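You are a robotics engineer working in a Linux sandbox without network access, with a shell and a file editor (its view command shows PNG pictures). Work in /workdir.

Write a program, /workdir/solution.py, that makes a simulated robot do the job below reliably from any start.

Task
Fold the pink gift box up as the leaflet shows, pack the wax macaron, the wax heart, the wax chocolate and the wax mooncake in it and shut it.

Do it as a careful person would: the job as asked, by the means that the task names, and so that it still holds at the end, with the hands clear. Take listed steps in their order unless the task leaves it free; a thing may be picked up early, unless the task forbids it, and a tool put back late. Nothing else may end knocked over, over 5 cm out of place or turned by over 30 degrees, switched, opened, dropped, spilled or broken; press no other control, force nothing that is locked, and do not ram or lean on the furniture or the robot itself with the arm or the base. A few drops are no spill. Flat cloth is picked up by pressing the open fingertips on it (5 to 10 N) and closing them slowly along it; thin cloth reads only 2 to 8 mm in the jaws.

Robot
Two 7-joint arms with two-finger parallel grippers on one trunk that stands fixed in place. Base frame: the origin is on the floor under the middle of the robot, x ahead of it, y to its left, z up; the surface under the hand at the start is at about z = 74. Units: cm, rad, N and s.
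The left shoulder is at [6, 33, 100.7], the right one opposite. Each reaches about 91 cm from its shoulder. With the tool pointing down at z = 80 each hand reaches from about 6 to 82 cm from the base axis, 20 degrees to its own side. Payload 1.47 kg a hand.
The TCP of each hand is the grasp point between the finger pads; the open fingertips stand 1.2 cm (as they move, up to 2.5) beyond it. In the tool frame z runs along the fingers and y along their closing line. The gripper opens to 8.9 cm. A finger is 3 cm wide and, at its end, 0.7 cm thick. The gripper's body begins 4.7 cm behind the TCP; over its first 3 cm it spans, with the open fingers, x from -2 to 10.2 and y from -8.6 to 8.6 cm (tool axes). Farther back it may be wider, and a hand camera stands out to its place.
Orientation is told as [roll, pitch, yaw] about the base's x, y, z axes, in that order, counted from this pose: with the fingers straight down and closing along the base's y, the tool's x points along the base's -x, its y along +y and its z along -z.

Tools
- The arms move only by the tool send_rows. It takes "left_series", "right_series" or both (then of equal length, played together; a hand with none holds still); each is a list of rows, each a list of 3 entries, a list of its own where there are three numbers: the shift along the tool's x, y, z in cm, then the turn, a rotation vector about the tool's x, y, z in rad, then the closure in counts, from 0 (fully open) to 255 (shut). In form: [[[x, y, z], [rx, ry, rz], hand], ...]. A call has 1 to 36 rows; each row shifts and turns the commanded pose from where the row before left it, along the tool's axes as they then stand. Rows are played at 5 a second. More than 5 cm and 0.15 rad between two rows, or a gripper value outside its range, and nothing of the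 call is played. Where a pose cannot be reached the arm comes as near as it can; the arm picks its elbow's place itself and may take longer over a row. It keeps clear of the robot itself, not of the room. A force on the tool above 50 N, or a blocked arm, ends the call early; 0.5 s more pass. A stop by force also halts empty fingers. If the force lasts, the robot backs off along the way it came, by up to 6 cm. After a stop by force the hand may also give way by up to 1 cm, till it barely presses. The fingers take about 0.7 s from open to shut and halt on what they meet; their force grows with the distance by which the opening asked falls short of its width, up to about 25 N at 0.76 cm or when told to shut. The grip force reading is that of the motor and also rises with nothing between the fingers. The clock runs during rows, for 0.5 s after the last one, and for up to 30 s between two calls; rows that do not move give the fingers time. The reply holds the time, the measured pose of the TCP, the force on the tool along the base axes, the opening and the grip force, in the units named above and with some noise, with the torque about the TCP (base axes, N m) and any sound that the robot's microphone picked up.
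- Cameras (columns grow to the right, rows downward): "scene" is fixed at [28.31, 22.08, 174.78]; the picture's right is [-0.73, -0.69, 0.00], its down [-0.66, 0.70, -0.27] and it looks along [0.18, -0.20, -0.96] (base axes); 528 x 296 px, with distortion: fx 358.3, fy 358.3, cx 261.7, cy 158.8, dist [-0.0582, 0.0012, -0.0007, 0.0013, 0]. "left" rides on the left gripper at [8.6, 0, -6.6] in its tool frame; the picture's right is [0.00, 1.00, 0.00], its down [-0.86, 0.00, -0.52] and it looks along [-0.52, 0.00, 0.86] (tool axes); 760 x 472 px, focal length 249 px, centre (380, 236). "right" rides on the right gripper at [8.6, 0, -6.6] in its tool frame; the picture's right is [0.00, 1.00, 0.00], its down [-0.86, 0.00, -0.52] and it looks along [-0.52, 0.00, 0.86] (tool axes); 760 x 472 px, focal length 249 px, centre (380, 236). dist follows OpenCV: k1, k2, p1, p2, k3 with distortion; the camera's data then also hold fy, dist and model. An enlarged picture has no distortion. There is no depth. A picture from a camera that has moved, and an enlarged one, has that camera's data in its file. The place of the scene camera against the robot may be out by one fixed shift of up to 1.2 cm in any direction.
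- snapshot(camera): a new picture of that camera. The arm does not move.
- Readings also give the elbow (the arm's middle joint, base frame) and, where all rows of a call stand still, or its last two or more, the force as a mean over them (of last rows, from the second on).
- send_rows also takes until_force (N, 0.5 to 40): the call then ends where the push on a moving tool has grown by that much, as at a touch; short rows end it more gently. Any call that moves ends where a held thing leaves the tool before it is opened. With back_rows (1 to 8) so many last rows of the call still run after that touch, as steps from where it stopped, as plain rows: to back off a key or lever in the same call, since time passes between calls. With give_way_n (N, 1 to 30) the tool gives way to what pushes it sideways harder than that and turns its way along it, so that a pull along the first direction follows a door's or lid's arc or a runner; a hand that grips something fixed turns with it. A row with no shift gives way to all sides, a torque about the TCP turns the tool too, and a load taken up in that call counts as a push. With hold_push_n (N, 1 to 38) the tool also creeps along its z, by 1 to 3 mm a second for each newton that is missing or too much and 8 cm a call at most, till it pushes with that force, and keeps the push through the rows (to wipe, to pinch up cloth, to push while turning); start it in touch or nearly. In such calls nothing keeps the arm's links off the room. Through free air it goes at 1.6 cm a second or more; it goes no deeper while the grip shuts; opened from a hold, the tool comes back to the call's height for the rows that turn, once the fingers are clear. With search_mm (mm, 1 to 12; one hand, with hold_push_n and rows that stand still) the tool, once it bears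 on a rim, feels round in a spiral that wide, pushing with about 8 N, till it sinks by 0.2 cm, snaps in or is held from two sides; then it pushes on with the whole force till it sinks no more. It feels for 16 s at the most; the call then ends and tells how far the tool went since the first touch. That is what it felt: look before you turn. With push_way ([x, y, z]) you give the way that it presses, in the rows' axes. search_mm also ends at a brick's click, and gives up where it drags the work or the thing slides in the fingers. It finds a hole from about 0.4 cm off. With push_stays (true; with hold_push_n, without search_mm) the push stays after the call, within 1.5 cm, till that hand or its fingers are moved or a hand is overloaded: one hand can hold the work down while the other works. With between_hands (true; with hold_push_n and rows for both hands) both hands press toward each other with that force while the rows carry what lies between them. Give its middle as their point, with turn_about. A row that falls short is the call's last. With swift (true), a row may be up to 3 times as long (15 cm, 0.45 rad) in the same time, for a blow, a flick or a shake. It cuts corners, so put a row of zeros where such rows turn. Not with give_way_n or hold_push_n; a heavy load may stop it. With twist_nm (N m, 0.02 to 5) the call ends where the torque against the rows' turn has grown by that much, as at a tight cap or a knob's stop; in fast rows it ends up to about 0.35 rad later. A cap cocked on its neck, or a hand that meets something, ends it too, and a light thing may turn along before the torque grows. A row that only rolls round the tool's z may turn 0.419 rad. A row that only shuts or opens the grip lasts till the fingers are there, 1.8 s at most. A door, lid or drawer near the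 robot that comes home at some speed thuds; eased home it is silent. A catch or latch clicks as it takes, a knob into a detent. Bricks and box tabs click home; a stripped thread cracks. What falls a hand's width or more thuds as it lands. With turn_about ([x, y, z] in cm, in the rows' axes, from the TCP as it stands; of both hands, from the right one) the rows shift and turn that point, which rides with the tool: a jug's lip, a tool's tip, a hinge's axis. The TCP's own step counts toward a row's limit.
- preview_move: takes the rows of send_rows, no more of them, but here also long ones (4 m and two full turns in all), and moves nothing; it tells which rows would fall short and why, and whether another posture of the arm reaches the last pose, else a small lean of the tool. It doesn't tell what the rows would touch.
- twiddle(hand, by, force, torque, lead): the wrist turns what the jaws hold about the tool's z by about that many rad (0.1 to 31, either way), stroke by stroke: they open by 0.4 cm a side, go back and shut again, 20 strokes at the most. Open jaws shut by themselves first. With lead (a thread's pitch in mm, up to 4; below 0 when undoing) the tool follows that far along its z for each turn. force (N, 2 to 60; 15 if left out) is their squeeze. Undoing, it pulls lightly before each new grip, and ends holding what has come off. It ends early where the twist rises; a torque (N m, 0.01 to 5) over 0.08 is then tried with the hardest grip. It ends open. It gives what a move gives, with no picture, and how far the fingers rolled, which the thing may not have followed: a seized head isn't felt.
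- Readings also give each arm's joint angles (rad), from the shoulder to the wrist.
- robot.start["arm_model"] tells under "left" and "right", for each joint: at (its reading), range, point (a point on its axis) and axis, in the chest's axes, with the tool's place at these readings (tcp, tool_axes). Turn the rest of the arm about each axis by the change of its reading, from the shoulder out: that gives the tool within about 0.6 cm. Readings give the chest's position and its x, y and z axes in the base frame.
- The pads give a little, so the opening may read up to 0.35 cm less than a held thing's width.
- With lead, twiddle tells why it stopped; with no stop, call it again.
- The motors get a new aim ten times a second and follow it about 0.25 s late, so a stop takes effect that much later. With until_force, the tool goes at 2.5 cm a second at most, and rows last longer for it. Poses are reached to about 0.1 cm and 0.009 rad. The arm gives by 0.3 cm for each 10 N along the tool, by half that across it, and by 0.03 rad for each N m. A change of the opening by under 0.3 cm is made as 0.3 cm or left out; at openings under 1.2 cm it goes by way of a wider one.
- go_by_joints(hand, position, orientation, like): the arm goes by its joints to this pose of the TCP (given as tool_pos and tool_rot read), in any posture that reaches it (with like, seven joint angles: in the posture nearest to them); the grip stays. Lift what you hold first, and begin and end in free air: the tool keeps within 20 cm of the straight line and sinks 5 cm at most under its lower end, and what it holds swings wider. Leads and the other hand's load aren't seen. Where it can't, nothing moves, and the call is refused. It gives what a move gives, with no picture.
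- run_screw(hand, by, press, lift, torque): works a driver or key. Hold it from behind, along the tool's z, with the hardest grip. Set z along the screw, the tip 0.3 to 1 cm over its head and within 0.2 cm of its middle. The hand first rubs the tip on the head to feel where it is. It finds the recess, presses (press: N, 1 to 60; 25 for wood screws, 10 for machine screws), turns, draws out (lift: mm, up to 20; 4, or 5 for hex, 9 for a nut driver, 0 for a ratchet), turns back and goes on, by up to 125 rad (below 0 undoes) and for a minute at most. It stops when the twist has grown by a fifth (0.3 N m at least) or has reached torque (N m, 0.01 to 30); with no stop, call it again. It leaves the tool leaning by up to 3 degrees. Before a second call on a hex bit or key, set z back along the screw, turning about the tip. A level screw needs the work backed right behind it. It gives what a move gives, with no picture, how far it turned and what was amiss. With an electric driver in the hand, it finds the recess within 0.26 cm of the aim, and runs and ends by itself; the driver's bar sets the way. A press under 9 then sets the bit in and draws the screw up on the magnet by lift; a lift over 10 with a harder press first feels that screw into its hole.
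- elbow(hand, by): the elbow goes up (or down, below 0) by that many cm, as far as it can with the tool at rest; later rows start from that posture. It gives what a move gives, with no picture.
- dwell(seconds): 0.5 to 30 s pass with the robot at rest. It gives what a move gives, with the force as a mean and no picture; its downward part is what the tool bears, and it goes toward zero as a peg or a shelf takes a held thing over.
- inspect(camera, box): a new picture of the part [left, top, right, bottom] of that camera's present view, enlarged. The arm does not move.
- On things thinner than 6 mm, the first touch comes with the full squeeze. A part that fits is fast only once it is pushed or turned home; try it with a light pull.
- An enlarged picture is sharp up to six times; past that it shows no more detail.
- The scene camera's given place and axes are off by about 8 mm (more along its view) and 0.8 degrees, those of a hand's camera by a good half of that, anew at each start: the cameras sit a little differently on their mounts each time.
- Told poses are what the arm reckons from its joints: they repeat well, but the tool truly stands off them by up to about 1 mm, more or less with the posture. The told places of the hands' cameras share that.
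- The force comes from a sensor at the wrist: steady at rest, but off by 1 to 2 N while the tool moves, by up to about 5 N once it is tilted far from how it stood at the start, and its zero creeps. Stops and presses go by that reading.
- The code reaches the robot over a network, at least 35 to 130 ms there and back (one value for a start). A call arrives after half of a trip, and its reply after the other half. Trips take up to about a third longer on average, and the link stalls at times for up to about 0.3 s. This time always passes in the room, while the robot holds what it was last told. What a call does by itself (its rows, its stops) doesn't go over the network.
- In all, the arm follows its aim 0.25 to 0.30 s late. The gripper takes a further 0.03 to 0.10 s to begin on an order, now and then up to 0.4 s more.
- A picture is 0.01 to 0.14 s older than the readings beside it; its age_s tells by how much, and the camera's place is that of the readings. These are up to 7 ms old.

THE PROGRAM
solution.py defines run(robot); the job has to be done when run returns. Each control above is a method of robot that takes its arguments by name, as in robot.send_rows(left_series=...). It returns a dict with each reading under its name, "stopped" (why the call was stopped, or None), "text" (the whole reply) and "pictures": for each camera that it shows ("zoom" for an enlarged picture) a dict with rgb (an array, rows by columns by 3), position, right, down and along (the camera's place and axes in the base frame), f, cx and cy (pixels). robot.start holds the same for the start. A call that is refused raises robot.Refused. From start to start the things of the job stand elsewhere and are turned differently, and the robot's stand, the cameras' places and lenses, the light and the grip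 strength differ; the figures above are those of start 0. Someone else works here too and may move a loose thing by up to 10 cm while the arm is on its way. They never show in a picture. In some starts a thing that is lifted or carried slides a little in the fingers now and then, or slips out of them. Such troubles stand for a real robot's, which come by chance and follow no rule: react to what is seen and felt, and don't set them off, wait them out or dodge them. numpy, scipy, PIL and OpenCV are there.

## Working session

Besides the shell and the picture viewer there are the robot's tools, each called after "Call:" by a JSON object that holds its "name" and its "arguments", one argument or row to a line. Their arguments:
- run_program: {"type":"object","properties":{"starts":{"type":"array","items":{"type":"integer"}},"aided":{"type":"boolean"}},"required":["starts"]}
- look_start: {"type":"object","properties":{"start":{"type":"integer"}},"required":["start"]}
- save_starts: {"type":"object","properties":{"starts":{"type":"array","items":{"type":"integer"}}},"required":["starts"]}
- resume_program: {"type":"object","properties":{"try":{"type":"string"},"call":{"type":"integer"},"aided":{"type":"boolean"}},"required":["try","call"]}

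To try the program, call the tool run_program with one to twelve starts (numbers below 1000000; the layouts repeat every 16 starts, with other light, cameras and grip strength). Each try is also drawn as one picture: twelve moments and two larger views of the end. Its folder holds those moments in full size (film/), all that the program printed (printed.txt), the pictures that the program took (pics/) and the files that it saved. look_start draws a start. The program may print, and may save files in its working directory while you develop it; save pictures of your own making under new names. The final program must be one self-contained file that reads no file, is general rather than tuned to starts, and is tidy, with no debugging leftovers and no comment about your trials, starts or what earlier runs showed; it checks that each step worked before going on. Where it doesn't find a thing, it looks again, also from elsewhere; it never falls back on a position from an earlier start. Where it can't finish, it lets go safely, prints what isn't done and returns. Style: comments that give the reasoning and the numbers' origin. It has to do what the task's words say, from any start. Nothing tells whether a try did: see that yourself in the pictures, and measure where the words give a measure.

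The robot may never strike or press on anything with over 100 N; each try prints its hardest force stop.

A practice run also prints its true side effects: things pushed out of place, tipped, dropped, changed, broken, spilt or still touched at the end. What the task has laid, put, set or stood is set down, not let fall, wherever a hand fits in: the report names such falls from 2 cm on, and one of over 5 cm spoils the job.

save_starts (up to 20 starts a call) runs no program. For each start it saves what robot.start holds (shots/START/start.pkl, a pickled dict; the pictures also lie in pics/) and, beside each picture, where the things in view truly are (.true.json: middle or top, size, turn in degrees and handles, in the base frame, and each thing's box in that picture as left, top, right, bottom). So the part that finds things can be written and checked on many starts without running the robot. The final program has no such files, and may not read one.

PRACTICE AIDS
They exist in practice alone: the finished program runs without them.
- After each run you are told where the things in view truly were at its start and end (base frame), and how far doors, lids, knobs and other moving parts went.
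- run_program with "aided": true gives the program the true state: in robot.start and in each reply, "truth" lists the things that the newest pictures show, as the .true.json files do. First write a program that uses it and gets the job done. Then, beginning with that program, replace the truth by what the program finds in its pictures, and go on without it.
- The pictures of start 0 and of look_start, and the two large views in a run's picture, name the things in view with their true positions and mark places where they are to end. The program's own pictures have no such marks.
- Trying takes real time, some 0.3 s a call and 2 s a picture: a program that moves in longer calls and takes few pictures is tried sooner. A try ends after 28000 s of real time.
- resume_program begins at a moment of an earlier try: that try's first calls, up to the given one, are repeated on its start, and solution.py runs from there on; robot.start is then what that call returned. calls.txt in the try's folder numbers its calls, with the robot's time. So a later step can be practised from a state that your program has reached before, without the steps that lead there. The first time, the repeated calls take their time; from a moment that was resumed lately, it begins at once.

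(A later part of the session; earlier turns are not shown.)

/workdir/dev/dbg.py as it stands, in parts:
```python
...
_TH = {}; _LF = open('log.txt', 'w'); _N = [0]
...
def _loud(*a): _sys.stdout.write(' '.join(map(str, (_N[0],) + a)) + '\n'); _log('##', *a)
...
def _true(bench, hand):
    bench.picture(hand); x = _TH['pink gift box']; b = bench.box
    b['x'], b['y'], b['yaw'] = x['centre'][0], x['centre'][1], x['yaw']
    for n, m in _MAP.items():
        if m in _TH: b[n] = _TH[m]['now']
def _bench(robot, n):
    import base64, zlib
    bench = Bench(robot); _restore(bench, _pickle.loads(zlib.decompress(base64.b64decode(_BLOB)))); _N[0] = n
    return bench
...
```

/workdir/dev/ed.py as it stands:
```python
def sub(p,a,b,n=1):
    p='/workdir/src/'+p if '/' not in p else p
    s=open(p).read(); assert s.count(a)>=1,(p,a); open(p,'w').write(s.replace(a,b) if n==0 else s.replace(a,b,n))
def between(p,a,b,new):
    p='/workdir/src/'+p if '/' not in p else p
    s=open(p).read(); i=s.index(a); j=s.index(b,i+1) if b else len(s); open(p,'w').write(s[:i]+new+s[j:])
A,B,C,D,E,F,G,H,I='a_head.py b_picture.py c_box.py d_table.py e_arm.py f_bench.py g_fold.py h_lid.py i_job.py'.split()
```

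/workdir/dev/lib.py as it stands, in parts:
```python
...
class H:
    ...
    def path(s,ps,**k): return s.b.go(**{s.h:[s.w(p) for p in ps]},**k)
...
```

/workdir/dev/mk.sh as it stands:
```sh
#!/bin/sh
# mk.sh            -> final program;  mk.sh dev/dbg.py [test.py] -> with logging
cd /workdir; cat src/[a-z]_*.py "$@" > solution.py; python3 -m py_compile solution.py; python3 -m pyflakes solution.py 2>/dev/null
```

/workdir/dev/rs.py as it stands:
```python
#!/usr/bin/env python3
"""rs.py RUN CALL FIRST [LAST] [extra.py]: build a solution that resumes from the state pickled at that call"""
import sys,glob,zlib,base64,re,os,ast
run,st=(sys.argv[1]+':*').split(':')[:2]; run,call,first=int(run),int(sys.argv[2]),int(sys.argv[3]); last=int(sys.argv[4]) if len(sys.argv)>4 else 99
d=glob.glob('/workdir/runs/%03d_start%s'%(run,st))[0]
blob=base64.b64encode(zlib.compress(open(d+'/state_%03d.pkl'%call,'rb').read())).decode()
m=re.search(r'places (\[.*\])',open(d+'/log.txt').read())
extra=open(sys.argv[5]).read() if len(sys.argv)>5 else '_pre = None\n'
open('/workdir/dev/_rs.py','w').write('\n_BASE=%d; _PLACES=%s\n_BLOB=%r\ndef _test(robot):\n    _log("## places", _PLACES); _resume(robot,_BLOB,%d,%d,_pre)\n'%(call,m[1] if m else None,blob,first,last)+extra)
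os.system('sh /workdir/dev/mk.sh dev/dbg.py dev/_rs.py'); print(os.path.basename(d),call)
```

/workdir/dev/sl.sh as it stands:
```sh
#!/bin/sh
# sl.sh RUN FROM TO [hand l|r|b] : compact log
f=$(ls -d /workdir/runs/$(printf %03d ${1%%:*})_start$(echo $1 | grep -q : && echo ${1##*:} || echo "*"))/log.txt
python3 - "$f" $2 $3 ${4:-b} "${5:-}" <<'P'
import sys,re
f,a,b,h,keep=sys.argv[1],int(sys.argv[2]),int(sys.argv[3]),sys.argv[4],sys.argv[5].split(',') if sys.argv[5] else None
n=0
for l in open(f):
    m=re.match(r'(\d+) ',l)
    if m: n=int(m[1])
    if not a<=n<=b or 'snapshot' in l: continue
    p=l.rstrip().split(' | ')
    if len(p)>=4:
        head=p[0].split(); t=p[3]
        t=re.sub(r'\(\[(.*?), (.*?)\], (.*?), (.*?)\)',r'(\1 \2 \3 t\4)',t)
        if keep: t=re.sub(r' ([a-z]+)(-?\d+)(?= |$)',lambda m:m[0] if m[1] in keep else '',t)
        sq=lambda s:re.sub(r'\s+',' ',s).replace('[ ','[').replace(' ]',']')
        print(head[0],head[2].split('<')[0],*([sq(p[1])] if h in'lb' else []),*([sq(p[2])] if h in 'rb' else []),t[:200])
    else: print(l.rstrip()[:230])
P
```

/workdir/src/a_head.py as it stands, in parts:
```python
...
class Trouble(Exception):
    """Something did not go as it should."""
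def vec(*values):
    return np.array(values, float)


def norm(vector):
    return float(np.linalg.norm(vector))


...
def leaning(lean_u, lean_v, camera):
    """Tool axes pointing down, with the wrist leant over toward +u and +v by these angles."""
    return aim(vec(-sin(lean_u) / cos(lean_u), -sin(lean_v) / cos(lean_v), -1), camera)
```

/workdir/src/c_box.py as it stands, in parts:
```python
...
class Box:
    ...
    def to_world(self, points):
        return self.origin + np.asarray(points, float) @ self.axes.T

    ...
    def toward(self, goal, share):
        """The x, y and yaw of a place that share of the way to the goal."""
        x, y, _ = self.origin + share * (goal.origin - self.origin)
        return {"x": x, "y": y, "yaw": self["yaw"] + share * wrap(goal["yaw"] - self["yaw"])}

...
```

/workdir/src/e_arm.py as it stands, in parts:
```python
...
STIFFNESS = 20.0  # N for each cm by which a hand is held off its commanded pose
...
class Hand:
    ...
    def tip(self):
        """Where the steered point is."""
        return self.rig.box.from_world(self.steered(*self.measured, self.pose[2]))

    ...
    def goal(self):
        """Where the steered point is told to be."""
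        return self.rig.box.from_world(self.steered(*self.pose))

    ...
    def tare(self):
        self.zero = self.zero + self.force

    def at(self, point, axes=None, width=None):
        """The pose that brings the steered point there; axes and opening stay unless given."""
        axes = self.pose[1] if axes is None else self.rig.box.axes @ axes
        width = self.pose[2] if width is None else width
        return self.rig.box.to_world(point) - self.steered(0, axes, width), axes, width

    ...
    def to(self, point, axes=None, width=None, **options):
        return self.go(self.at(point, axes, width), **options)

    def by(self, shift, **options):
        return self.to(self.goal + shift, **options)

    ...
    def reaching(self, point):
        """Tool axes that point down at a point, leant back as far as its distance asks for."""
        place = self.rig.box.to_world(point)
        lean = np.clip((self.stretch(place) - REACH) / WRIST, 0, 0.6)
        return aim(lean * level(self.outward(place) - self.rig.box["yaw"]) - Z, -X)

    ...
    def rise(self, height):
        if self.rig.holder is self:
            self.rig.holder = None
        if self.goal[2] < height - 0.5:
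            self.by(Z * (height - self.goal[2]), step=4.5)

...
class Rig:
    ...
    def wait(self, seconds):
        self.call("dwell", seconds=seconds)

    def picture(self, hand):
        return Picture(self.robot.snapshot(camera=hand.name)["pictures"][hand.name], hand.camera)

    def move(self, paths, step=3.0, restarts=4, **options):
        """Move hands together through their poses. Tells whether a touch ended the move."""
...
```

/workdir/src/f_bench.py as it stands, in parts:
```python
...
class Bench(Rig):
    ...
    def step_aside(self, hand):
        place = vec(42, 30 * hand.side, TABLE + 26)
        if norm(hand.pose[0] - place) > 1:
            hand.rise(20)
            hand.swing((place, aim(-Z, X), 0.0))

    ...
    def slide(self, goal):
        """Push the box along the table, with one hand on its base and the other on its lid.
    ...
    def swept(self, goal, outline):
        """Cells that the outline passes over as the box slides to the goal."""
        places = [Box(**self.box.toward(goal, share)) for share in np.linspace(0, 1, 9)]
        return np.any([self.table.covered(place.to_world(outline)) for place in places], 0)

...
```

```bash
cd /workdir; for s in 5 3; do grep '^## places' runs/072_start$s/log.txt; sh dev/sl.sh 72:$s 12 112 b x | grep -E '^[0-9]+ slide|look|!|Trying' | cut -c1-190 | head -34; done
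```

```text
## places [(52.0, 0.0), (52.0, 0.0), (52.0, 1.0)]
look 14 stand_by:952 s0.97 [51.84  1.01 30.92] err [-0.16  0.01 -0.08]
look 36 stand_by:952<settle:1020 s0.97 [51.85  1.05 30.93] err [-0.15  0.05 -0.07]
37 slide:981 l [0.02 -0.99 3.01] F[-0.2 -0.3 0.] w0.00 r [0.03 18.96 2.94] F[0. 0. -0.2] w0.00 (52.0 1.0 -149.0 t0)
38 slide:984 l [-0.06 -0.99 0.32] F[-0.3 0.5 0.7] w0.00 r [0.01 18.93 2.98] F[0. 0. -0.2] w0.00 (52.0 1.0 -149.0 t0)
39 slide:984 l [-0.05 -0.98 0.32] F[0. 0. 0.4] w0.00 r [0.01 19.05 0.23] F[-0.3 -0.4 0.7] w0.00 (52.1 1.0 -149.0 t0)
40 slide:994 l [-0.14 -0.87 0.28] F[2.6 -1.4 9.7] w0.00 r [-0.48 18.99 0.25] F[-4.4 1. 7.8] w0.00 (52.2 0.1 -161.0 t0)
41 slide:997 l [-0.13 -0.85 0.28] F[-0.1 1.5 7.8] w0.00 r [-0.06 19.01 0.26] F[-4.5 -0.2 7.9] w0.00 (52.2 0.1 -161.0 t0)
42 slide:998 l [0.08 -0.97 9.76] F[0.2 -0. 0.] w0.00 r [0.08 19.01 9.69] F[-0.1 -0.1 -0.2] w0.00 (52.1 0.1 -162.0 t0)
look 48 stand_by:952<settle:1020 s0.94 [51.96  0.19 18.  ] err [-0.14  0.09 -0.  ]
49 slide:981 l [0.04 -1.02 2.93] F[-0. -0.2 -0.3] w0.00 r [0.02 19.04 2.94] F[0.1 -0.3 0.3] w0.00 (52.1 0.1 -162.0 t0)
50 slide:984 l [0.02 -1. 0.31] F[-0.2 0.5 0.8] w0.00 r [0. 19.04 2.99] F[0. -0.2 0.2] w0.00 (52.2 0.1 -162.0 t0)
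51 slide:984 l [0.02 -0.99 0.31] F[0.1 0.2 0.5] w0.00 r [0.01 18.94 0.23] F[0. 0.1 0.5] w0.00 (52.2 0.1 -162.0 t0)
52 slide:994 l [-0.04 -0.83 0.29] F[3.4 -0.9 9.9] w0.00 r [-0.5 18.91 0.25] F[-3.9 0.6 7.3] w0.00 (52.2 -0.1 -167.0 t0)
53 slide:997 l [-0.04 -0.83 0.29] F[1.7 1.5 8.9] w0.00 r [0.03 18.92 0.24] F[-4. 0.2 7.1] w0.00 (52.2 -0.1 -168.0 t0)
54 slide:998 l [0.06 -1.05 9.76] F[0.3 0.5 0.2] w0.00 r [0.03 19. 9.73] F[0.1 0.1 0.1] w0.00 (52.1 -0.1 -168.0 t0)
look 60 stand_by:952<settle:1020 s0.91 [51.97 -0.   11.95] err [-0.13  0.1  -0.05]
61 slide:981 l [-0.03 -0.97 2.99] F[0.2 0.5 0.4] w0.00 r [-0.04 19.04 2.95] F[-0. 0.2 0.] w0.00 (52.1 -0.1 -168.0 t0)
62 slide:984 l [-0.02 -0.97 0.3] F[-0.3 -0.5 0.4] w0.00 r [0.05 19.01 3.] F[-0. 0.2 0.1] w0.00 (52.2 -0.1 -168.0 t0)
63 slide:984 l [-0.02 -0.97 0.3] F[-0.5 -0.2 0.1] w0.00 r [-0.04 18.98 0.22] F[-0.1 -0.1 0.5] w0.00 (52.3 -0.1 -168.0 t0)
64 slide:994 l [-0.09 -0.8 0.29] F[2. -0.1 8.3] w0.00 r [-0.5 19. 0.22] F[-3.3 -0.3 7.5] w0.00 (52.2 -0.1 -172.0 t0)
65 slide:997 l [-0.09 -0.8 0.29] F[1.3 1.6 7.5] w0.00 r [-0.11 18.96 0.21] F[-4.2 0.5 7.3] w0.00 (52.2 -0.1 -172.0 t0)
66 slide:998 l [-0.03 -1.03 9.71] F[-0.2 -0.5 -0.3] w0.00 r [0.01 19.1 9.65] F[-0.1 -0.2 -0.6] w0.00 (52.2 -0.1 -172.0 t0)
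look 72 stand_by:952<settle:1020 s0.90 [52.09 -0.01  7.7 ] err [-0.11  0.09 -0.3 ]
73 slide:981 l [-0.05 -1. 3.] F[-0.1 -0.5 -0.] w0.00 r [0.06 19.08 3.02] F[-0.4 -0.5 -0.2] w0.00 (52.2 -0.1 -172.0 t0)
74 slide:984 l [-0.02 -0.99 0.3] F[0. 0.2 0.8] w0.00 r [0.05 19.11 3.] F[-0. -0.3 -0.2] w0.00 (52.2 -0.1 -172.0 t0)
75 slide:984 l [-0.02 -0.99 0.3] F[-0. 0.4 0.5] w0.00 r [0.02 19. 0.25] F[-0.3 0. 0.8] w0.00 (52.3 -0.1 -172.0 t0)
76 slide:994 l [-0.11 -0.81 0.28] F[1.4 0.8 7.9] w0.00 r [-0.49 19.02 0.25] F[-3.8 0.5 6.7] w0.00 (52.3 -0.2 -174.0 t0)
77 slide:997 l [-0.09 -0.84 0.28] F[-0.3 2.1 7.1] w0.00 r [-0.04 19.01 0.24] F[-4. 0.3 7.1] w0.00 (52.3 -0.2 -174.0 t0)
78 slide:998 l [-0.01 -0.97 9.75] F[0.5 0.1 0.] w0.00 r [-0.02 18.93 9.7] F[-0.1 0.1 -0.1] w0.00 (52.2 -0.1 -174.0 t0)
look 84 stand_by:952<settle:1020 s0.90 [52.08 -0.07  5.56] err [-0.12  0.03 -0.44]
85 slide:981 l [-0.04 -1.09 3.] F[0.2 0.3 0.] w0.00 r [0. 18.95 3.] F[-0.1 0. 0.3] w0.00 (52.2 -0.1 -174.0 t0)
86 slide:984 l [-0.08 -1.03 0.31] F[-0.7 0.3 0.6] w0.00 r [0.01 18.96 2.99] F[-0.1 0.2 0.1] w0.00 (52.3 -0.2 -174.0 t0)
87 slide:984 l [-0.06 -1.05 0.31] F[-0.3 -0.2 0.6] w0.00 r [0. 18.92 0.22] F[0.2 -0. 0.6] w0.00 (52.3 -0.1 -174.0 t0)
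88 slide:994 l [-0.15 -0.92 0.29] F[1.9 -1.1 8.7] w0.00 r [-0.43 18.93 0.23] F[-3.8 0.6 7.2] w0.00 (52.3 -0.1 -176.0 t0)
## places [(52.75, -4.0), (57.05, -4.0), (57.05, 1.0)]
look 14 stand_by:952 s0.97 [ 65.76 -15.43 -12.12] err [-0.14 -0.03 -0.12]
look 36 stand_by:952<settle:1020 s0.95 [ 65.76 -15.44 -12.15] err [-0.14 -0.04 -0.15]
look 58 stand_by:952<settle:1020 s0.97 [ 65.76 -15.43 -12.13] err [-0.14 -0.03 -0.13]
59 slide:981 l [-0.01 -0.99 3.05] F[0.3 0.3 0.1] w0.00 r [0.06 19.05 3.03] F[-0.3 -0.4 0.2] w0.00 (65.9 -15.4 168.0 t0)
60 slide:984 l [0.04 -0.99 0.89] F[-0.4 -0.1 0.5] w0.00 r [0.04 19.01 3.06] F[-0.2 -0.5 0.2] w0.00 (65.9 -15.4 168.0 t0)
61 slide:984 l [0.03 -0.98 0.9] F[-0.3 -0.3 0.1] w0.00 r [0.02 18.98 0.3] F[0.1 0.4 0.4] w0.00 (66.0 -15.4 168.0 t0)
62 slide:994 l [-0.24 -0.86 0.85] F[-1.4 0.6 5.6] w0.00 r [-0.34 19.22 0.3] F[-2. 4.4 8.6] w0.00 (56.9 -6.1 175.0 t0)
63 slide:997 l [0.02 -1.03 0.85] F[-2.4 -0.7 5.8] w0.00 r [-0.02 18.9 0.3] F[-2.8 4.3 8.5] w0.00 (56.7 -6.0 175.0 t0)
64 slide:998 l [0.09 -1.01 10.33] F[-0.2 -0.2 0.2] w0.00 r [0.09 19. 9.69] F[0.3 -0. -0.2] w0.00 (56.5 -5.9 175.0 t0)
look 70 stand_by:952<settle:1020 s0.96 [56.3  -6.04 -5.64] err [-0.2  -0.14 -0.64]
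71 slide:981 l [-0.03 -1.04 2.98] F[0. -0. -0.3] w0.00 r [0.02 18.99 2.97] F[-0.5 0.2 -0.1] w0.00 (56.5 -5.9 175.0 t0)
72 slide:984 l [0.03 -1.12 0.3] F[-0.1 0.1 0.9] w0.00 r [0.02 19. 2.97] F[-0.4 0.1 -0.3] w0.00 (56.5 -5.9 175.0 t0)
73 slide:984 l [0.02 -1.11 0.3] F[-0.2 -0.1 0.] w0.00 r [0.02 19.01 0.31] F[0.7 0.5 1.3] w0.00 (56.6 -5.9 175.0 t0)
74 slide:994 l [-0.38 -0.87 0.29] F[-2.8 0.3 6.5] w0.00 r [-0.44 19.23 0.27] F[-1.6 4.3 9.4] w0.00 (54.5 -4.4 178.0 t0)
75 slide:997 l [0.11 -1.15 0.3] F[-2.4 0.2 5.6] w0.00 r [0. 18.96 0.26] F[-2. 3.5 9.1] w0.00 (54.1 -4.2 178.0 t0)
76 slide:998 l [-0.03 -1.1 9.76] F[-0.5 -0.1 0.2] w0.00 r [0.06 19. 9.75] F[0.4 0.5 0.5] w0.00 (54.0 -4.1 177.0 t0)
look 82 stand_by:952<settle:1020 s0.93 [53.81 -4.23 -2.71] err [-0.19 -0.13  0.29]
83 slide:981 l [-0.08 -1.02 3.07] F[-0.4 -0.4 0.1] w0.00 r [0.01 18.85 3.12] F[0.5 0.3 0.2] w0.00 (54.0 -4.1 177.0 t0)
84 slide:984 l [-0.09 -1.02 0.29] F[-0.1 0.2 0.7] w0.00 r [0.01 18.86 3.11] F[0.3 0.2 0.2] w0.00 (54.1 -4.2 177.0 t0)
85 slide:984 l [-0.09 -1.02 0.29] F[0.3 0.1 0.1] w0.00 r [-0.04 18.96 0.31] F[0.1 0. 0.8] w0.00 (54.1 -4.2 177.0 t0)
86 slide:994 l [-0.51 -0.96 0.29] F[-3.1 0.4 6.2] w0.00 r [-0.21 19.07 0.29] F[0.1 1.8 8.5] w0.00 (53.9 -4.1 178.0 t0)
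87 slide:997 l [-0.06 -1.03 0.29] F[-3.3 -0.1 6.5] w0.00 r [-0.18 18.98 0.28] F[-0.9 3.5 8.1] w0.00 (53.7 -4.0 179.0 t0)
88 slide:998 l [-0.09 -0.92 9.74] F[0.3 -0. 0.] w0.00 r [-0.01 19.09 9.67] F[0.2 0. -0.3] w0.00 (53.6 -4.0 179.0 t0)
look 94 stand_by:952<settle:1020 s0.95 [53.4  -4.1  -1.55] err [-0.2  -0.1  -0.55]
look 96 calibrate:965 s0.94 [53.4  -4.08 -1.55] err [-0.2  -0.08 -0.55]
look 100 calibrate:968 s0.98 [53.51 -4.02 -1.67] err [-0.09 -0.02 -0.67]
look 104 stand_by:952 s0.93 [53.48 -4.02 -1.43] err [-0.12 -0.02 -0.43]
```

```bash
cd /workdir; ls runs/072_start5/state*; cat > /tmp/x.py <<'EOF'
_pre=None
def _test(robot):
    b=_bench(robot,_BASE); h=b.left
    b.step_aside(b.right)
    def tr():
        b.picture(h); x=_TH['pink gift box']; return vec(x['centre'][0],x['centre'][1],x['yaw'])
    for label,axes,w,push,step in (('shut',leaning(0,0,-X),0.0,10,1),('shut',leaning(0,0,-X),0.0,20,1),('shut slow',leaning(0,0,-X),0.0,10,0.25),('shut fast',leaning(0,0,-X),0.0,10,3),('lean v',leaning(0,-20,-X),0.0,10,1),('lean u',leaning(20,0,-X),0.0,10,1),('w5',leaning(0,0,-X),5.0,14,1)):
        _true(b,h); h.pad=np.zeros(3)
        h.to(vec(0,1,3),axes,w); h.tare(); h.to(vec(0,1,-0.5),step=0.4,until_force=3); h.by(-push/20*Z); b.wait(0.5)
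        for way in (X,-X,Y,-Y):
            t0=tr(); p0=h.tip; h.by(3*way,step=step); f=h.force; 
            _loud(label,push,way[:2],'finger',(h.tip-p0)[:2],'box',tr()-t0,'F',f.round(1))
        h.rise(6)
EOF
python3 dev/rs.py 72:5 106 0 0 /tmp/x.py
```

```text
runs/072_start5/state_014.pkl
runs/072_start5/state_036.pkl
runs/072_start5/state_048.pkl
runs/072_start5/state_060.pkl
runs/072_start5/state_072.pkl
runs/072_start5/state_084.pkl
runs/072_start5/state_096.pkl
runs/072_start5/state_098.pkl
runs/072_start5/state_102.pkl
runs/072_start5/state_106.pkl
072_start5 106
```

Call:
{"name": "resume_program", "arguments": {
  "try": "072_start5",
  "call": 106,
  "aided": true
}}

```text
start 5: the program ran to its end; ended at 254 s after 129 calls; force stops 0; side effects: none; picture: runs/073_start5/film.png
truly, at the start (base frame, cm): pink gift box middle [52.0, 1.0, 74.1], turned -149.0 degrees; wax macaron middle [66.8, 24.0, 75.0], turned -140.0 degrees; pink gift box inside top [52.0, 0.8, 74.3], turned -149.0 degrees; wax heart middle [44.8, 20.3, 74.9], turned -102.0 degrees; wax chocolate middle [65.7, -26.1, 74.8], turned 46.0 degrees; wax mooncake middle [54.2, -24.4, 74.9], turned 90.0 degrees; core pin middle [47.0, 30.5, 77.3], turned -90.0 degrees; pink gift box inner wall middle [45.5, 11.6, 74.1], turned to 0.0 degrees (shut 90.0, open 0.0); pink gift box wall top middle [46.7, 9.7, 74.1], turned to -0.0 degrees (shut 90.0, open 0.0); core pin middle [47.0, 34.5, 77.3], turned -90.0 degrees; pink gift box front wall middle [47.9, 7.7, 74.1], turned to -0.0 degrees (shut 90.0, open 0.0); pink gift box left front ear middle [56.0, 12.8, 74.1], turned to -0.0 degrees (shut 90.0, open 0.0); pink gift box right front ear middle [39.6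, 2.8, 74.1], turned to -0.0 degrees (shut 90.0, open 0.0); core pin middle [47.0, 38.5, 77.3], turned -90.0 degrees; pink gift box right back ear middle [47.8, -10.6, 74.1], turned to 0.0 degrees (shut 90.0, open 0.0); pink gift box right lid wing middle [52.6, -16.7, 74.1], turned to 0.0 degrees (shut 90.0, open 0.0)
truly, at the end (base frame, cm): pink gift box middle [54.8, -3.2, 74.1], turned -175.0 degrees; wax macaron middle [66.8, 24.0, 75.0], turned -140.0 degrees; pink gift box inside top [54.8, -3.3, 74.3], turned -175.0 degrees; wax heart middle [44.8, 20.3, 74.9], turned -102.0 degrees; wax chocolate middle [65.9, -26.2, 74.8], turned 50.0 degrees; wax mooncake middle [54.3, -30.8, 74.9], turned 82.0 degrees; pink gift box back wall middle [55.5, -11.0, 74.2], turned to 0.0 degrees (shut 90.0, open 0.0); pink gift box front wall middle [54.1, 4.7, 74.2], turned to 0.3 degrees (shut 90.0, open 0.0); pink gift box right side middle [45.2, -4.0, 74.2], turned to 0.5 degrees (shut 90.0, open 0.0); pink gift box left side middle [64.3, -2.3, 74.2], turned to 0.6 degrees (shut 90.0, open 0.0); pink gift box wall top middle [53.9, 7.0, 74.2], turned to 0.0 degrees (shut 90.0, open 0.0); pink gift box right back ear middle [45.9, -11.8, 74.2], turned to 0.6 degrees (shut 90.0, open 0.0); pink gift box left back ear middle [65.0, -10.1, 74.2], turned to 0.4 degrees (shut 90.0, open 0.0); pink gift box right front ear middle [44.5, 3.9, 74.2], turned to 0.0 degrees (shut 90.0, open 0.0); pink gift box left front ear middle [63.6, 5.7, 74.2], turned to 0.3 degrees (shut 90.0, open 0.0); pink gift box inner wall middle [53.7, 9.2, 74.2], turned to 0.0 degrees (shut 90.0, open 0.0)
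truly, parts that move: pink gift box inner wall turns from 90 (shut) to 0 (open) degrees: 0 at the start, 0 to 0 on the way, 0 at the end; pink gift box wall top turns from 90 (shut) to 0 (open) degrees: -0 at the start, -0 to -0 on the way, 0 at the end; pink gift box front wall turns from 90 (shut) to 0 (open) degrees: -0 at the start, -0 to 0.3 on the way, 0.3 at the end; pink gift box left front ear turns from 90 (shut) to 0 (open) degrees: -0 at the start, -0 to 0.3 on the way, 0.3 at the end; pink gift box right front ear turns from 90 (shut) to 0 (open) degrees: -0 at the start, -0 to -0 on the way, 0 at the end; pink gift box right back ear turns from 90 (shut) to 0 (open) degrees: 0 at the start, 0 to 0.6 on the way, 0.6 at the end; pink gift box right lid wing turns from 90 (shut) to 0 (open) degrees: 0 at the start, 0 to 0.3 on the way, 0.2 at the end; pink gift box right side turns from 90 (shut) to 0 (open) degrees: 0 at the start, 0 to 0.6 on the way, 0.5 at the end
116 shut 10 [1. 0.] finger [2.79 0.03] box [-2.2 -0.2  1. ] F [-2.4 -0.3  6.1]
119 shut 10 [-1. -0.] finger [-2.61  0.1 ] box [ 2.3  0.  -1. ] F [4.2 0.5 8.3]
122 shut 10 [0. 1.] finger [-0.37  2.6 ] box [ 0.5 -2.2  0. ] F [ 0.7 -3.8  9.5]
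125 shut 10 [-0. -1.] finger [ 0.25 -2.36] box [-0.2  1.9  0. ] F [0.3 2.8 7.5]
134 shut 20 [1. 0.] finger [2.5  0.03] box [-2.  -0.2  1. ] F [-4.3 -0.3 12.1]
137 shut 20 [-1. -0.] finger [-2.26  0.25] box [ 2.  -0.1 -1. ] F [ 6.2 -0.6 15.3]
140 shut 20 [0. 1.] finger [-0.52  2.46] box [ 0.6 -2.   1. ] F [ 1.2 -5.6 15.2]
143 shut 20 [-0. -1.] finger [ 0.28 -2.18] box [-0.2  1.7 -1. ] F [-0.9  4.5  7.3]
152 shut slow 10 [1. 0.] finger [2.77 0.02] box [-2.  -0.2  1. ] F [-2.4 -0.7  7.3]
155 shut slow 10 [-1. -0.] finger [-2.59  0.16] box [ 2.2 -0.1 -1. ] F [ 4.2  0.1 10.2]
158 shut slow 10 [0. 1.] finger [-0.39  2.58] box [ 0.5 -2.   0. ] F [ 0.  -3.8 10.2]
161 shut slow 10 [-0. -1.] finger [ 0.22 -2.39] box [-0.3  1.8  0. ] F [0.7 3.6 8.1]
170 shut fast 10 [1. 0.] finger [2.77 0.01] box [-2.1 -0.2  2. ] F [-2.3  1.2  5.5]
173 shut fast 10 [-1. -0.] finger [-2.61  0.03] box [ 2.   0.1 -1. ] F [ 3.2 -0.1  9.3]
176 shut fast 10 [0. 1.] finger [-0.32  2.67] box [ 0.5 -1.9  0. ] F [-1.3 -3.   7.8]
179 shut fast 10 [-0. -1.] finger [ 0.14 -2.49] box [-0.2  1.6 -1. ] F [-0.8  2.9  6.9]
188 lean v 10 [1. 0.] finger [ 2.69 -0.08] box [-2.1 -0.1  2. ] F [-2.3 -1.   6.9]
191 lean v 10 [-1. -0.] finger [-2.61  0.16] box [ 2.2 -0.1 -1. ] F [ 3.2 -0.2  8.7]
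194 lean v 10 [0. 1.] finger [-0.3   2.61] box [ 0.6 -2.2  0. ] F [ 0.2 -4.   8.6]
197 lean v 10 [-0. -1.] finger [ 0.21 -2.41] box [-0.3  2.   0. ] F [0.3 2.2 7. ]
206 lean u 10 [1. 0.] finger [2.66 0.1 ] box [-2.  -0.3  1. ] F [-2.1 -0.7  5.5]
209 lean u 10 [-1. -0.] finger [-2.6   0.03] box [ 2.3  0.  -1. ] F [ 3.1 -1.   8.6]
212 lean u 10 [0. 1.] finger [-0.29  2.67] box [ 0.5 -2.1  0. ] F [ 0.9 -3.6  9.6]
215 lean u 10 [-0. -1.] finger [ 0.22 -2.44] box [-0.2  1.8  0. ] F [0.6 2.7 7.1]
224 w5 14 [1. 0.] finger [ 2.63 -0.02] box [-2.2 -0.3  0. ] F [-2.9 -0.3  8.7]
227 w5 14 [-1. -0.] finger [-2.43  0.22] box [2.1 0.1 0. ] F [ 3.5  0.9 10.4]
230 w5 14 [0. 1.] finger [-0.46  2.54] box [ 0.6 -1.5  0. ] F [ 0.1 -3.7 10.3]
233 w5 14 [-0. -1.] finger [ 0.24 -2.44] box [-0.4  1.5  0. ] F [-0.5  3.5  7.9]
235 end calls 235 clock 253.7 real 131
```

```bash
cd /workdir; cat > /tmp/e1.py <<'EOF'
import sys; sys.path.insert(0,'/workdir/dev')
from ed import *
between(F,"    def slide(","    def swept(",'''    def slide(self, goal):
        """Push the box along the table, with one hand on its base and the other on its lid.

        The fingertips grip the card only a little better than the table does, so it makes
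        about four fifths of their way. The hand on the lid does the turning, and presses harder.
        """
        points = {self.left: vec(0, -1, 0), self.right: vec(0, 19, 0)}
        axes = {hand: hand.reaching(point) for hand, point in points.items()}
        self.move({hand: [hand.at(points[hand] + 3 * Z, axes[hand])] for hand in self.hands})
        for hand, push in zip(self.hands, (10, 20)):
            hand.tare()
            if not hand.to(points[hand] - 0.5 * Z, step=0.4, until_force=3) or hand.tip[2] > 1.5:
                raise Trouble("the fingers did not meet the card")
            points[hand] = hand.goal - push / STIFFNESS * Z
        way = max(norm(goal.to_world(p) - self.box.to_world(p)) for p in points.values())
        shares = np.r_[0, np.linspace(0, 1.25, int(way) + 3)]
        paths = {hand: [] for hand in self.hands}
        for place in [self.box.toward(goal, share) for share in shares]:
            self.box.state.update(place)
            for hand in self.hands:
                paths[hand].append(hand.at(points[hand], axes[hand]))
        self.move(paths)
        gave = {hand: (hand.goal - hand.tip) * [1, 1, 0] for hand in self.hands}
        self.move({hand: [hand.at(points[hand] + gave[hand])] for hand in self.hands})
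        self.move({hand: [hand.at(points[hand] + 10 * Z)] for hand in self.hands})
        self.box.state.update({key: goal[key] for key in place})

''')
EOF
python3 /tmp/e1.py; python3 dev/rs.py 72:5 36 0 0
```

```text
072_start5 36
```

Call:
{"name": "resume_program", "arguments": {
  "try": "072_start5",
  "call": 36,
  "aided": true
}}

```text
start 5: the program ran to its end; ended at 120 s after 49 calls; force stops 0; side effects: none; picture: runs/074_start5/film.png
truly, at the start (base frame, cm): pink gift box middle [52.0, 1.0, 74.1], turned -149.0 degrees; wax macaron middle [66.8, 24.0, 75.0], turned -140.0 degrees; pink gift box inside top [52.0, 0.8, 74.3], turned -149.0 degrees; wax heart middle [44.8, 20.3, 74.9], turned -102.0 degrees; wax chocolate middle [65.7, -26.1, 74.8], turned 46.0 degrees; wax mooncake middle [54.2, -24.4, 74.9], turned 90.0 degrees; core pin middle [47.0, 30.5, 77.3], turned -90.0 degrees; pink gift box inner wall middle [45.5, 11.6, 74.1], turned to 0.0 degrees (shut 90.0, open 0.0); pink gift box wall top middle [46.7, 9.7, 74.1], turned to -0.0 degrees (shut 90.0, open 0.0); core pin middle [47.0, 34.5, 77.3], turned -90.0 degrees; pink gift box front wall middle [47.9, 7.7, 74.1], turned to -0.0 degrees (shut 90.0, open 0.0); pink gift box left front ear middle [56.0, 12.8, 74.1], turned to -0.0 degrees (shut 90.0, open 0.0); pink gift box right front ear middle [39.6, 2.8, 74.1], turned to -0.0 degrees (shut 90.0, open 0.0); core pin middle [47.0, 38.5, 77.3], turned -90.0 degrees; pink gift box right back ear middle [47.8, -10.6, 74.1], turned to 0.0 degrees (shut 90.0, open 0.0); pink gift box right lid wing middle [52.6, -16.7, 74.1], turned to 0.0 degrees (shut 90.0, open 0.0)
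truly, at the end (base frame, cm): pink gift box middle [51.6, -0.1, 74.2], turned -178.0 degrees; wax macaron middle [66.8, 24.0, 75.0], turned -140.0 degrees; pink gift box inside top [51.6, -0.3, 74.3], turned -178.0 degrees; wax heart middle [44.8, 20.3, 74.9], turned -102.0 degrees; wax chocolate middle [65.7, -26.1, 74.8], turned 46.0 degrees; wax mooncake middle [54.1, -28.4, 74.9], turned 84.0 degrees; pink gift box front wall middle [51.3, 7.8, 74.2], turned to 0.2 degrees (shut 90.0, open 0.0); pink gift box wall top middle [51.2, 10.1, 74.2], turned to -0.0 degrees (shut 90.0, open 0.0); pink gift box lid middle [52.1, -15.3, 74.2], turned to -0.0 degrees (shut 90.0, open 0.0); pink gift box inner wall middle [51.1, 12.3, 74.2], turned to -0.0 degrees (shut 90.0, open 0.0); pink gift box back wall middle [51.9, -8.0, 74.2], turned to -0.0 degrees (shut 90.0, open 0.0); pink gift box right lid wing middle [43.5, -15.9, 74.2], turned to 0.5 degrees (shut 90.0, open 0.0); pink gift box left lid wing middle [60.8, -15.2, 74.2], turned to 0.4 degrees (shut 90.0, open 0.0); pink gift box right front ear middle [41.7, 7.6, 74.2], turned to 0.0 degrees (shut 90.0, open 0.0); pink gift box left front ear middle [60.9, 8.3, 74.2], turned to 0.0 degrees (shut 90.0, open 0.0); pink gift box lid flap middle [52.4, -22.2, 74.2], turned to 0.4 degrees (shut 90.0, open 0.0)
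truly, parts that move: pink gift box inner wall turns from 90 (shut) to 0 (open) degrees: 0 at the start, 0 to 0 on the way, -0 at the end; pink gift box wall top turns from 90 (shut) to 0 (open) degrees: -0 at the start, -0 to -0 on the way, -0 at the end; pink gift box front wall turns from 90 (shut) to 0 (open) degrees: -0 at the start, -0 to 0.2 on the way, 0.2 at the end; pink gift box left front ear turns from 90 (shut) to 0 (open) degrees: -0 at the start, -0 to -0 on the way, 0 at the end; pink gift box right front ear turns from 90 (shut) to 0 (open) degrees: -0 at the start, -0 to -0 on the way, 0 at the end; pink gift box right back ear turns from 90 (shut) to 0 (open) degrees: 0 at the start, 0 to 0.1 on the way, 0.1 at the end; pink gift box right lid wing turns from 90 (shut) to 0 (open) degrees: 0 at the start, 0 to 0.5 on the way, 0.5 at the end; pink gift box right side turns from 90 (shut) to 0 (open) degrees: 0 at the start, 0 to 0.1 on the way, 0.1 at the end
85 end calls 85 clock 119.5 real 60
```

```bash
cd /workdir; sh dev/sl.sh 74 12 112 b x | grep -E '^[0-9]+ slide:[0-9]+ .* w0|look|!|Trying' | cut -c1-190 | head -34
```

```text
37 slide:982 l [0.03 -0.98 2.96] F[-0. -0.4 0.3] w0.00 r [-0.05 18.97 3.02] F[-0.2 0. 0.] w0.00 (52.0 1.0 -149.0 t0)
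38 slide:985 l [-0.01 -1.02 0.31] F[-0.2 0.4 0.2] w0.00 r [-0.06 18.91 3.05] F[-0.1 -0. 0.] w0.00 (52.0 1.0 -149.0 t0)
39 slide:985 l [-0.01 -1. 0.31] F[-0.2 0.3 0.] w0.00 r [-0.01 19.02 0.24] F[0.1 0. 0.4] w0.00 (52.0 1.0 -149.0 t0)
40 slide:995 l [-0.05 -0.93 0.28] F[3. -1.2 10.3] w0.00 r [-0.79 18.88 0.23] F[-6.3 1.1 12.6] w0.00 (51.7 -0.1 -168.0 t0)
41 slide:997 l [-0.02 -0.88 0.29] F[1.1 1.6 9.2] w0.00 r [-0.01 18.96 0.24] F[-6.5 -0.4 12.6] w0.00 (51.7 -0.2 -169.0 t0)
42 slide:998 l [0.09 -1.03 9.82] F[-0. 0.1 -0.8] w0.00 r [-0.01 19.07 9.26] F[-0.1 -0.1 -0.4] w0.00 (51.6 -0.2 -170.0 t0)
look 49 stand_by:952<settle:1021 s0.88 [51.42 -0.08  9.78] err [-0.18  0.12 -0.22]
50 slide:982 l [-0.01 -1.03 3.1] F[0.1 0.2 0.] w0.00 r [-0.1 18.91 3.04] F[0.1 -0.1 -0.1] w0.00 (51.6 -0.2 -170.0 t0)
51 slide:985 l [-0.06 -0.97 0.31] F[0.5 -0.1 0.9] w0.00 r [-0.09 18.93 3.02] F[0. -0.1 -0.1] w0.00 (51.6 -0.2 -170.0 t0)
52 slide:985 l [-0.06 -1.03 0.34] F[-0.2 0.1 0.] w0.00 r [-0.05 19.01 0.25] F[0. 0. 0.6] w0.00 (51.6 -0.2 -170.0 t0)
53 slide:995 l [-0.04 -0.81 0.29] F[2.9 -0.3 8.5] w0.00 r [-0.9 18.9 0.22] F[-6.6 1.4 13.2] w0.00 (51.8 -0.1 -174.0 t0)
54 slide:997 l [-0.07 -0.83 0.29] F[2.1 1.4 8.1] w0.00 r [-0.06 18.95 0.25] F[-6.7 -0.5 13.] w0.00 (51.8 -0.1 -175.0 t0)
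55 slide:998 l [-0.02 -0.94 9.68] F[-0.2 -0.5 -0.1] w0.00 r [-0.05 19.03 9.13] F[0.1 -0. 0.1] w0.00 (51.6 -0.2 -175.0 t0)
look 62 stand_by:952<settle:1021 s0.89 [51.47 -0.07  4.18] err [-0.13  0.13 -0.82]
63 slide:982 l [0.01 -1.03 2.96] F[0. 0.2 -0.1] w0.00 r [0. 18.88 2.99] F[0.1 -0. 0.] w0.00 (51.6 -0.2 -175.0 t0)
64 slide:985 l [-0.01 -1.02 0.3] F[-0. -0.4 0.8] w0.00 r [0. 18.9 2.99] F[0.1 0.1 0.] w0.00 (51.6 -0.2 -175.0 t0)
65 slide:985 l [-0. -1.02 0.3] F[0.1 -0.5 0.3] w0.00 r [-0.02 18.96 0.26] F[-0.5 -0.1 0.5] w0.00 (51.7 -0.2 -175.0 t0)
66 slide:995 l [0.05 -0.84 0.29] F[4.7 -0.3 8.8] w0.00 r [-0.82 19.02 0.21] F[-6.2 0.9 12.8] w0.00 (51.8 -0.1 -176.0 t0)
67 slide:997 l [-0.1 -0.94 0.29] F[2.7 0.3 8.1] w0.00 r [-0.03 18.87 0.24] F[-6.4 0.8 12.7] w0.00 (51.8 0.0 -177.0 t0)
68 slide:998 l [0.02 -1.06 9.78] F[0. -0.2 -0.2] w0.00 r [0.03 19.09 9.22] F[-0.1 0.1 -0.3] w0.00 (51.6 -0.1 -178.0 t0)
look 75 stand_by:952<settle:1021 s0.90 [51.47 -0.    1.71] err [-0.13  0.1  -0.29]
look 77 calibrate:965<_resume:1835 s0.91 [51.47 -0.01  1.72] err [-0.13  0.09 -0.28]
look 81 calibrate:968<_resume:1835 s0.97 [51.5   0.02  1.81] err [-0.1   0.12 -0.19]
look 85 stand_by:952<_resume:1835 s0.93 [51.49 -0.02  1.68] err [-0.11  0.08 -0.32]
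```

```bash
cd /workdir; sh dev/mk.sh dev/dbg.py
```

```text
(no output)
```

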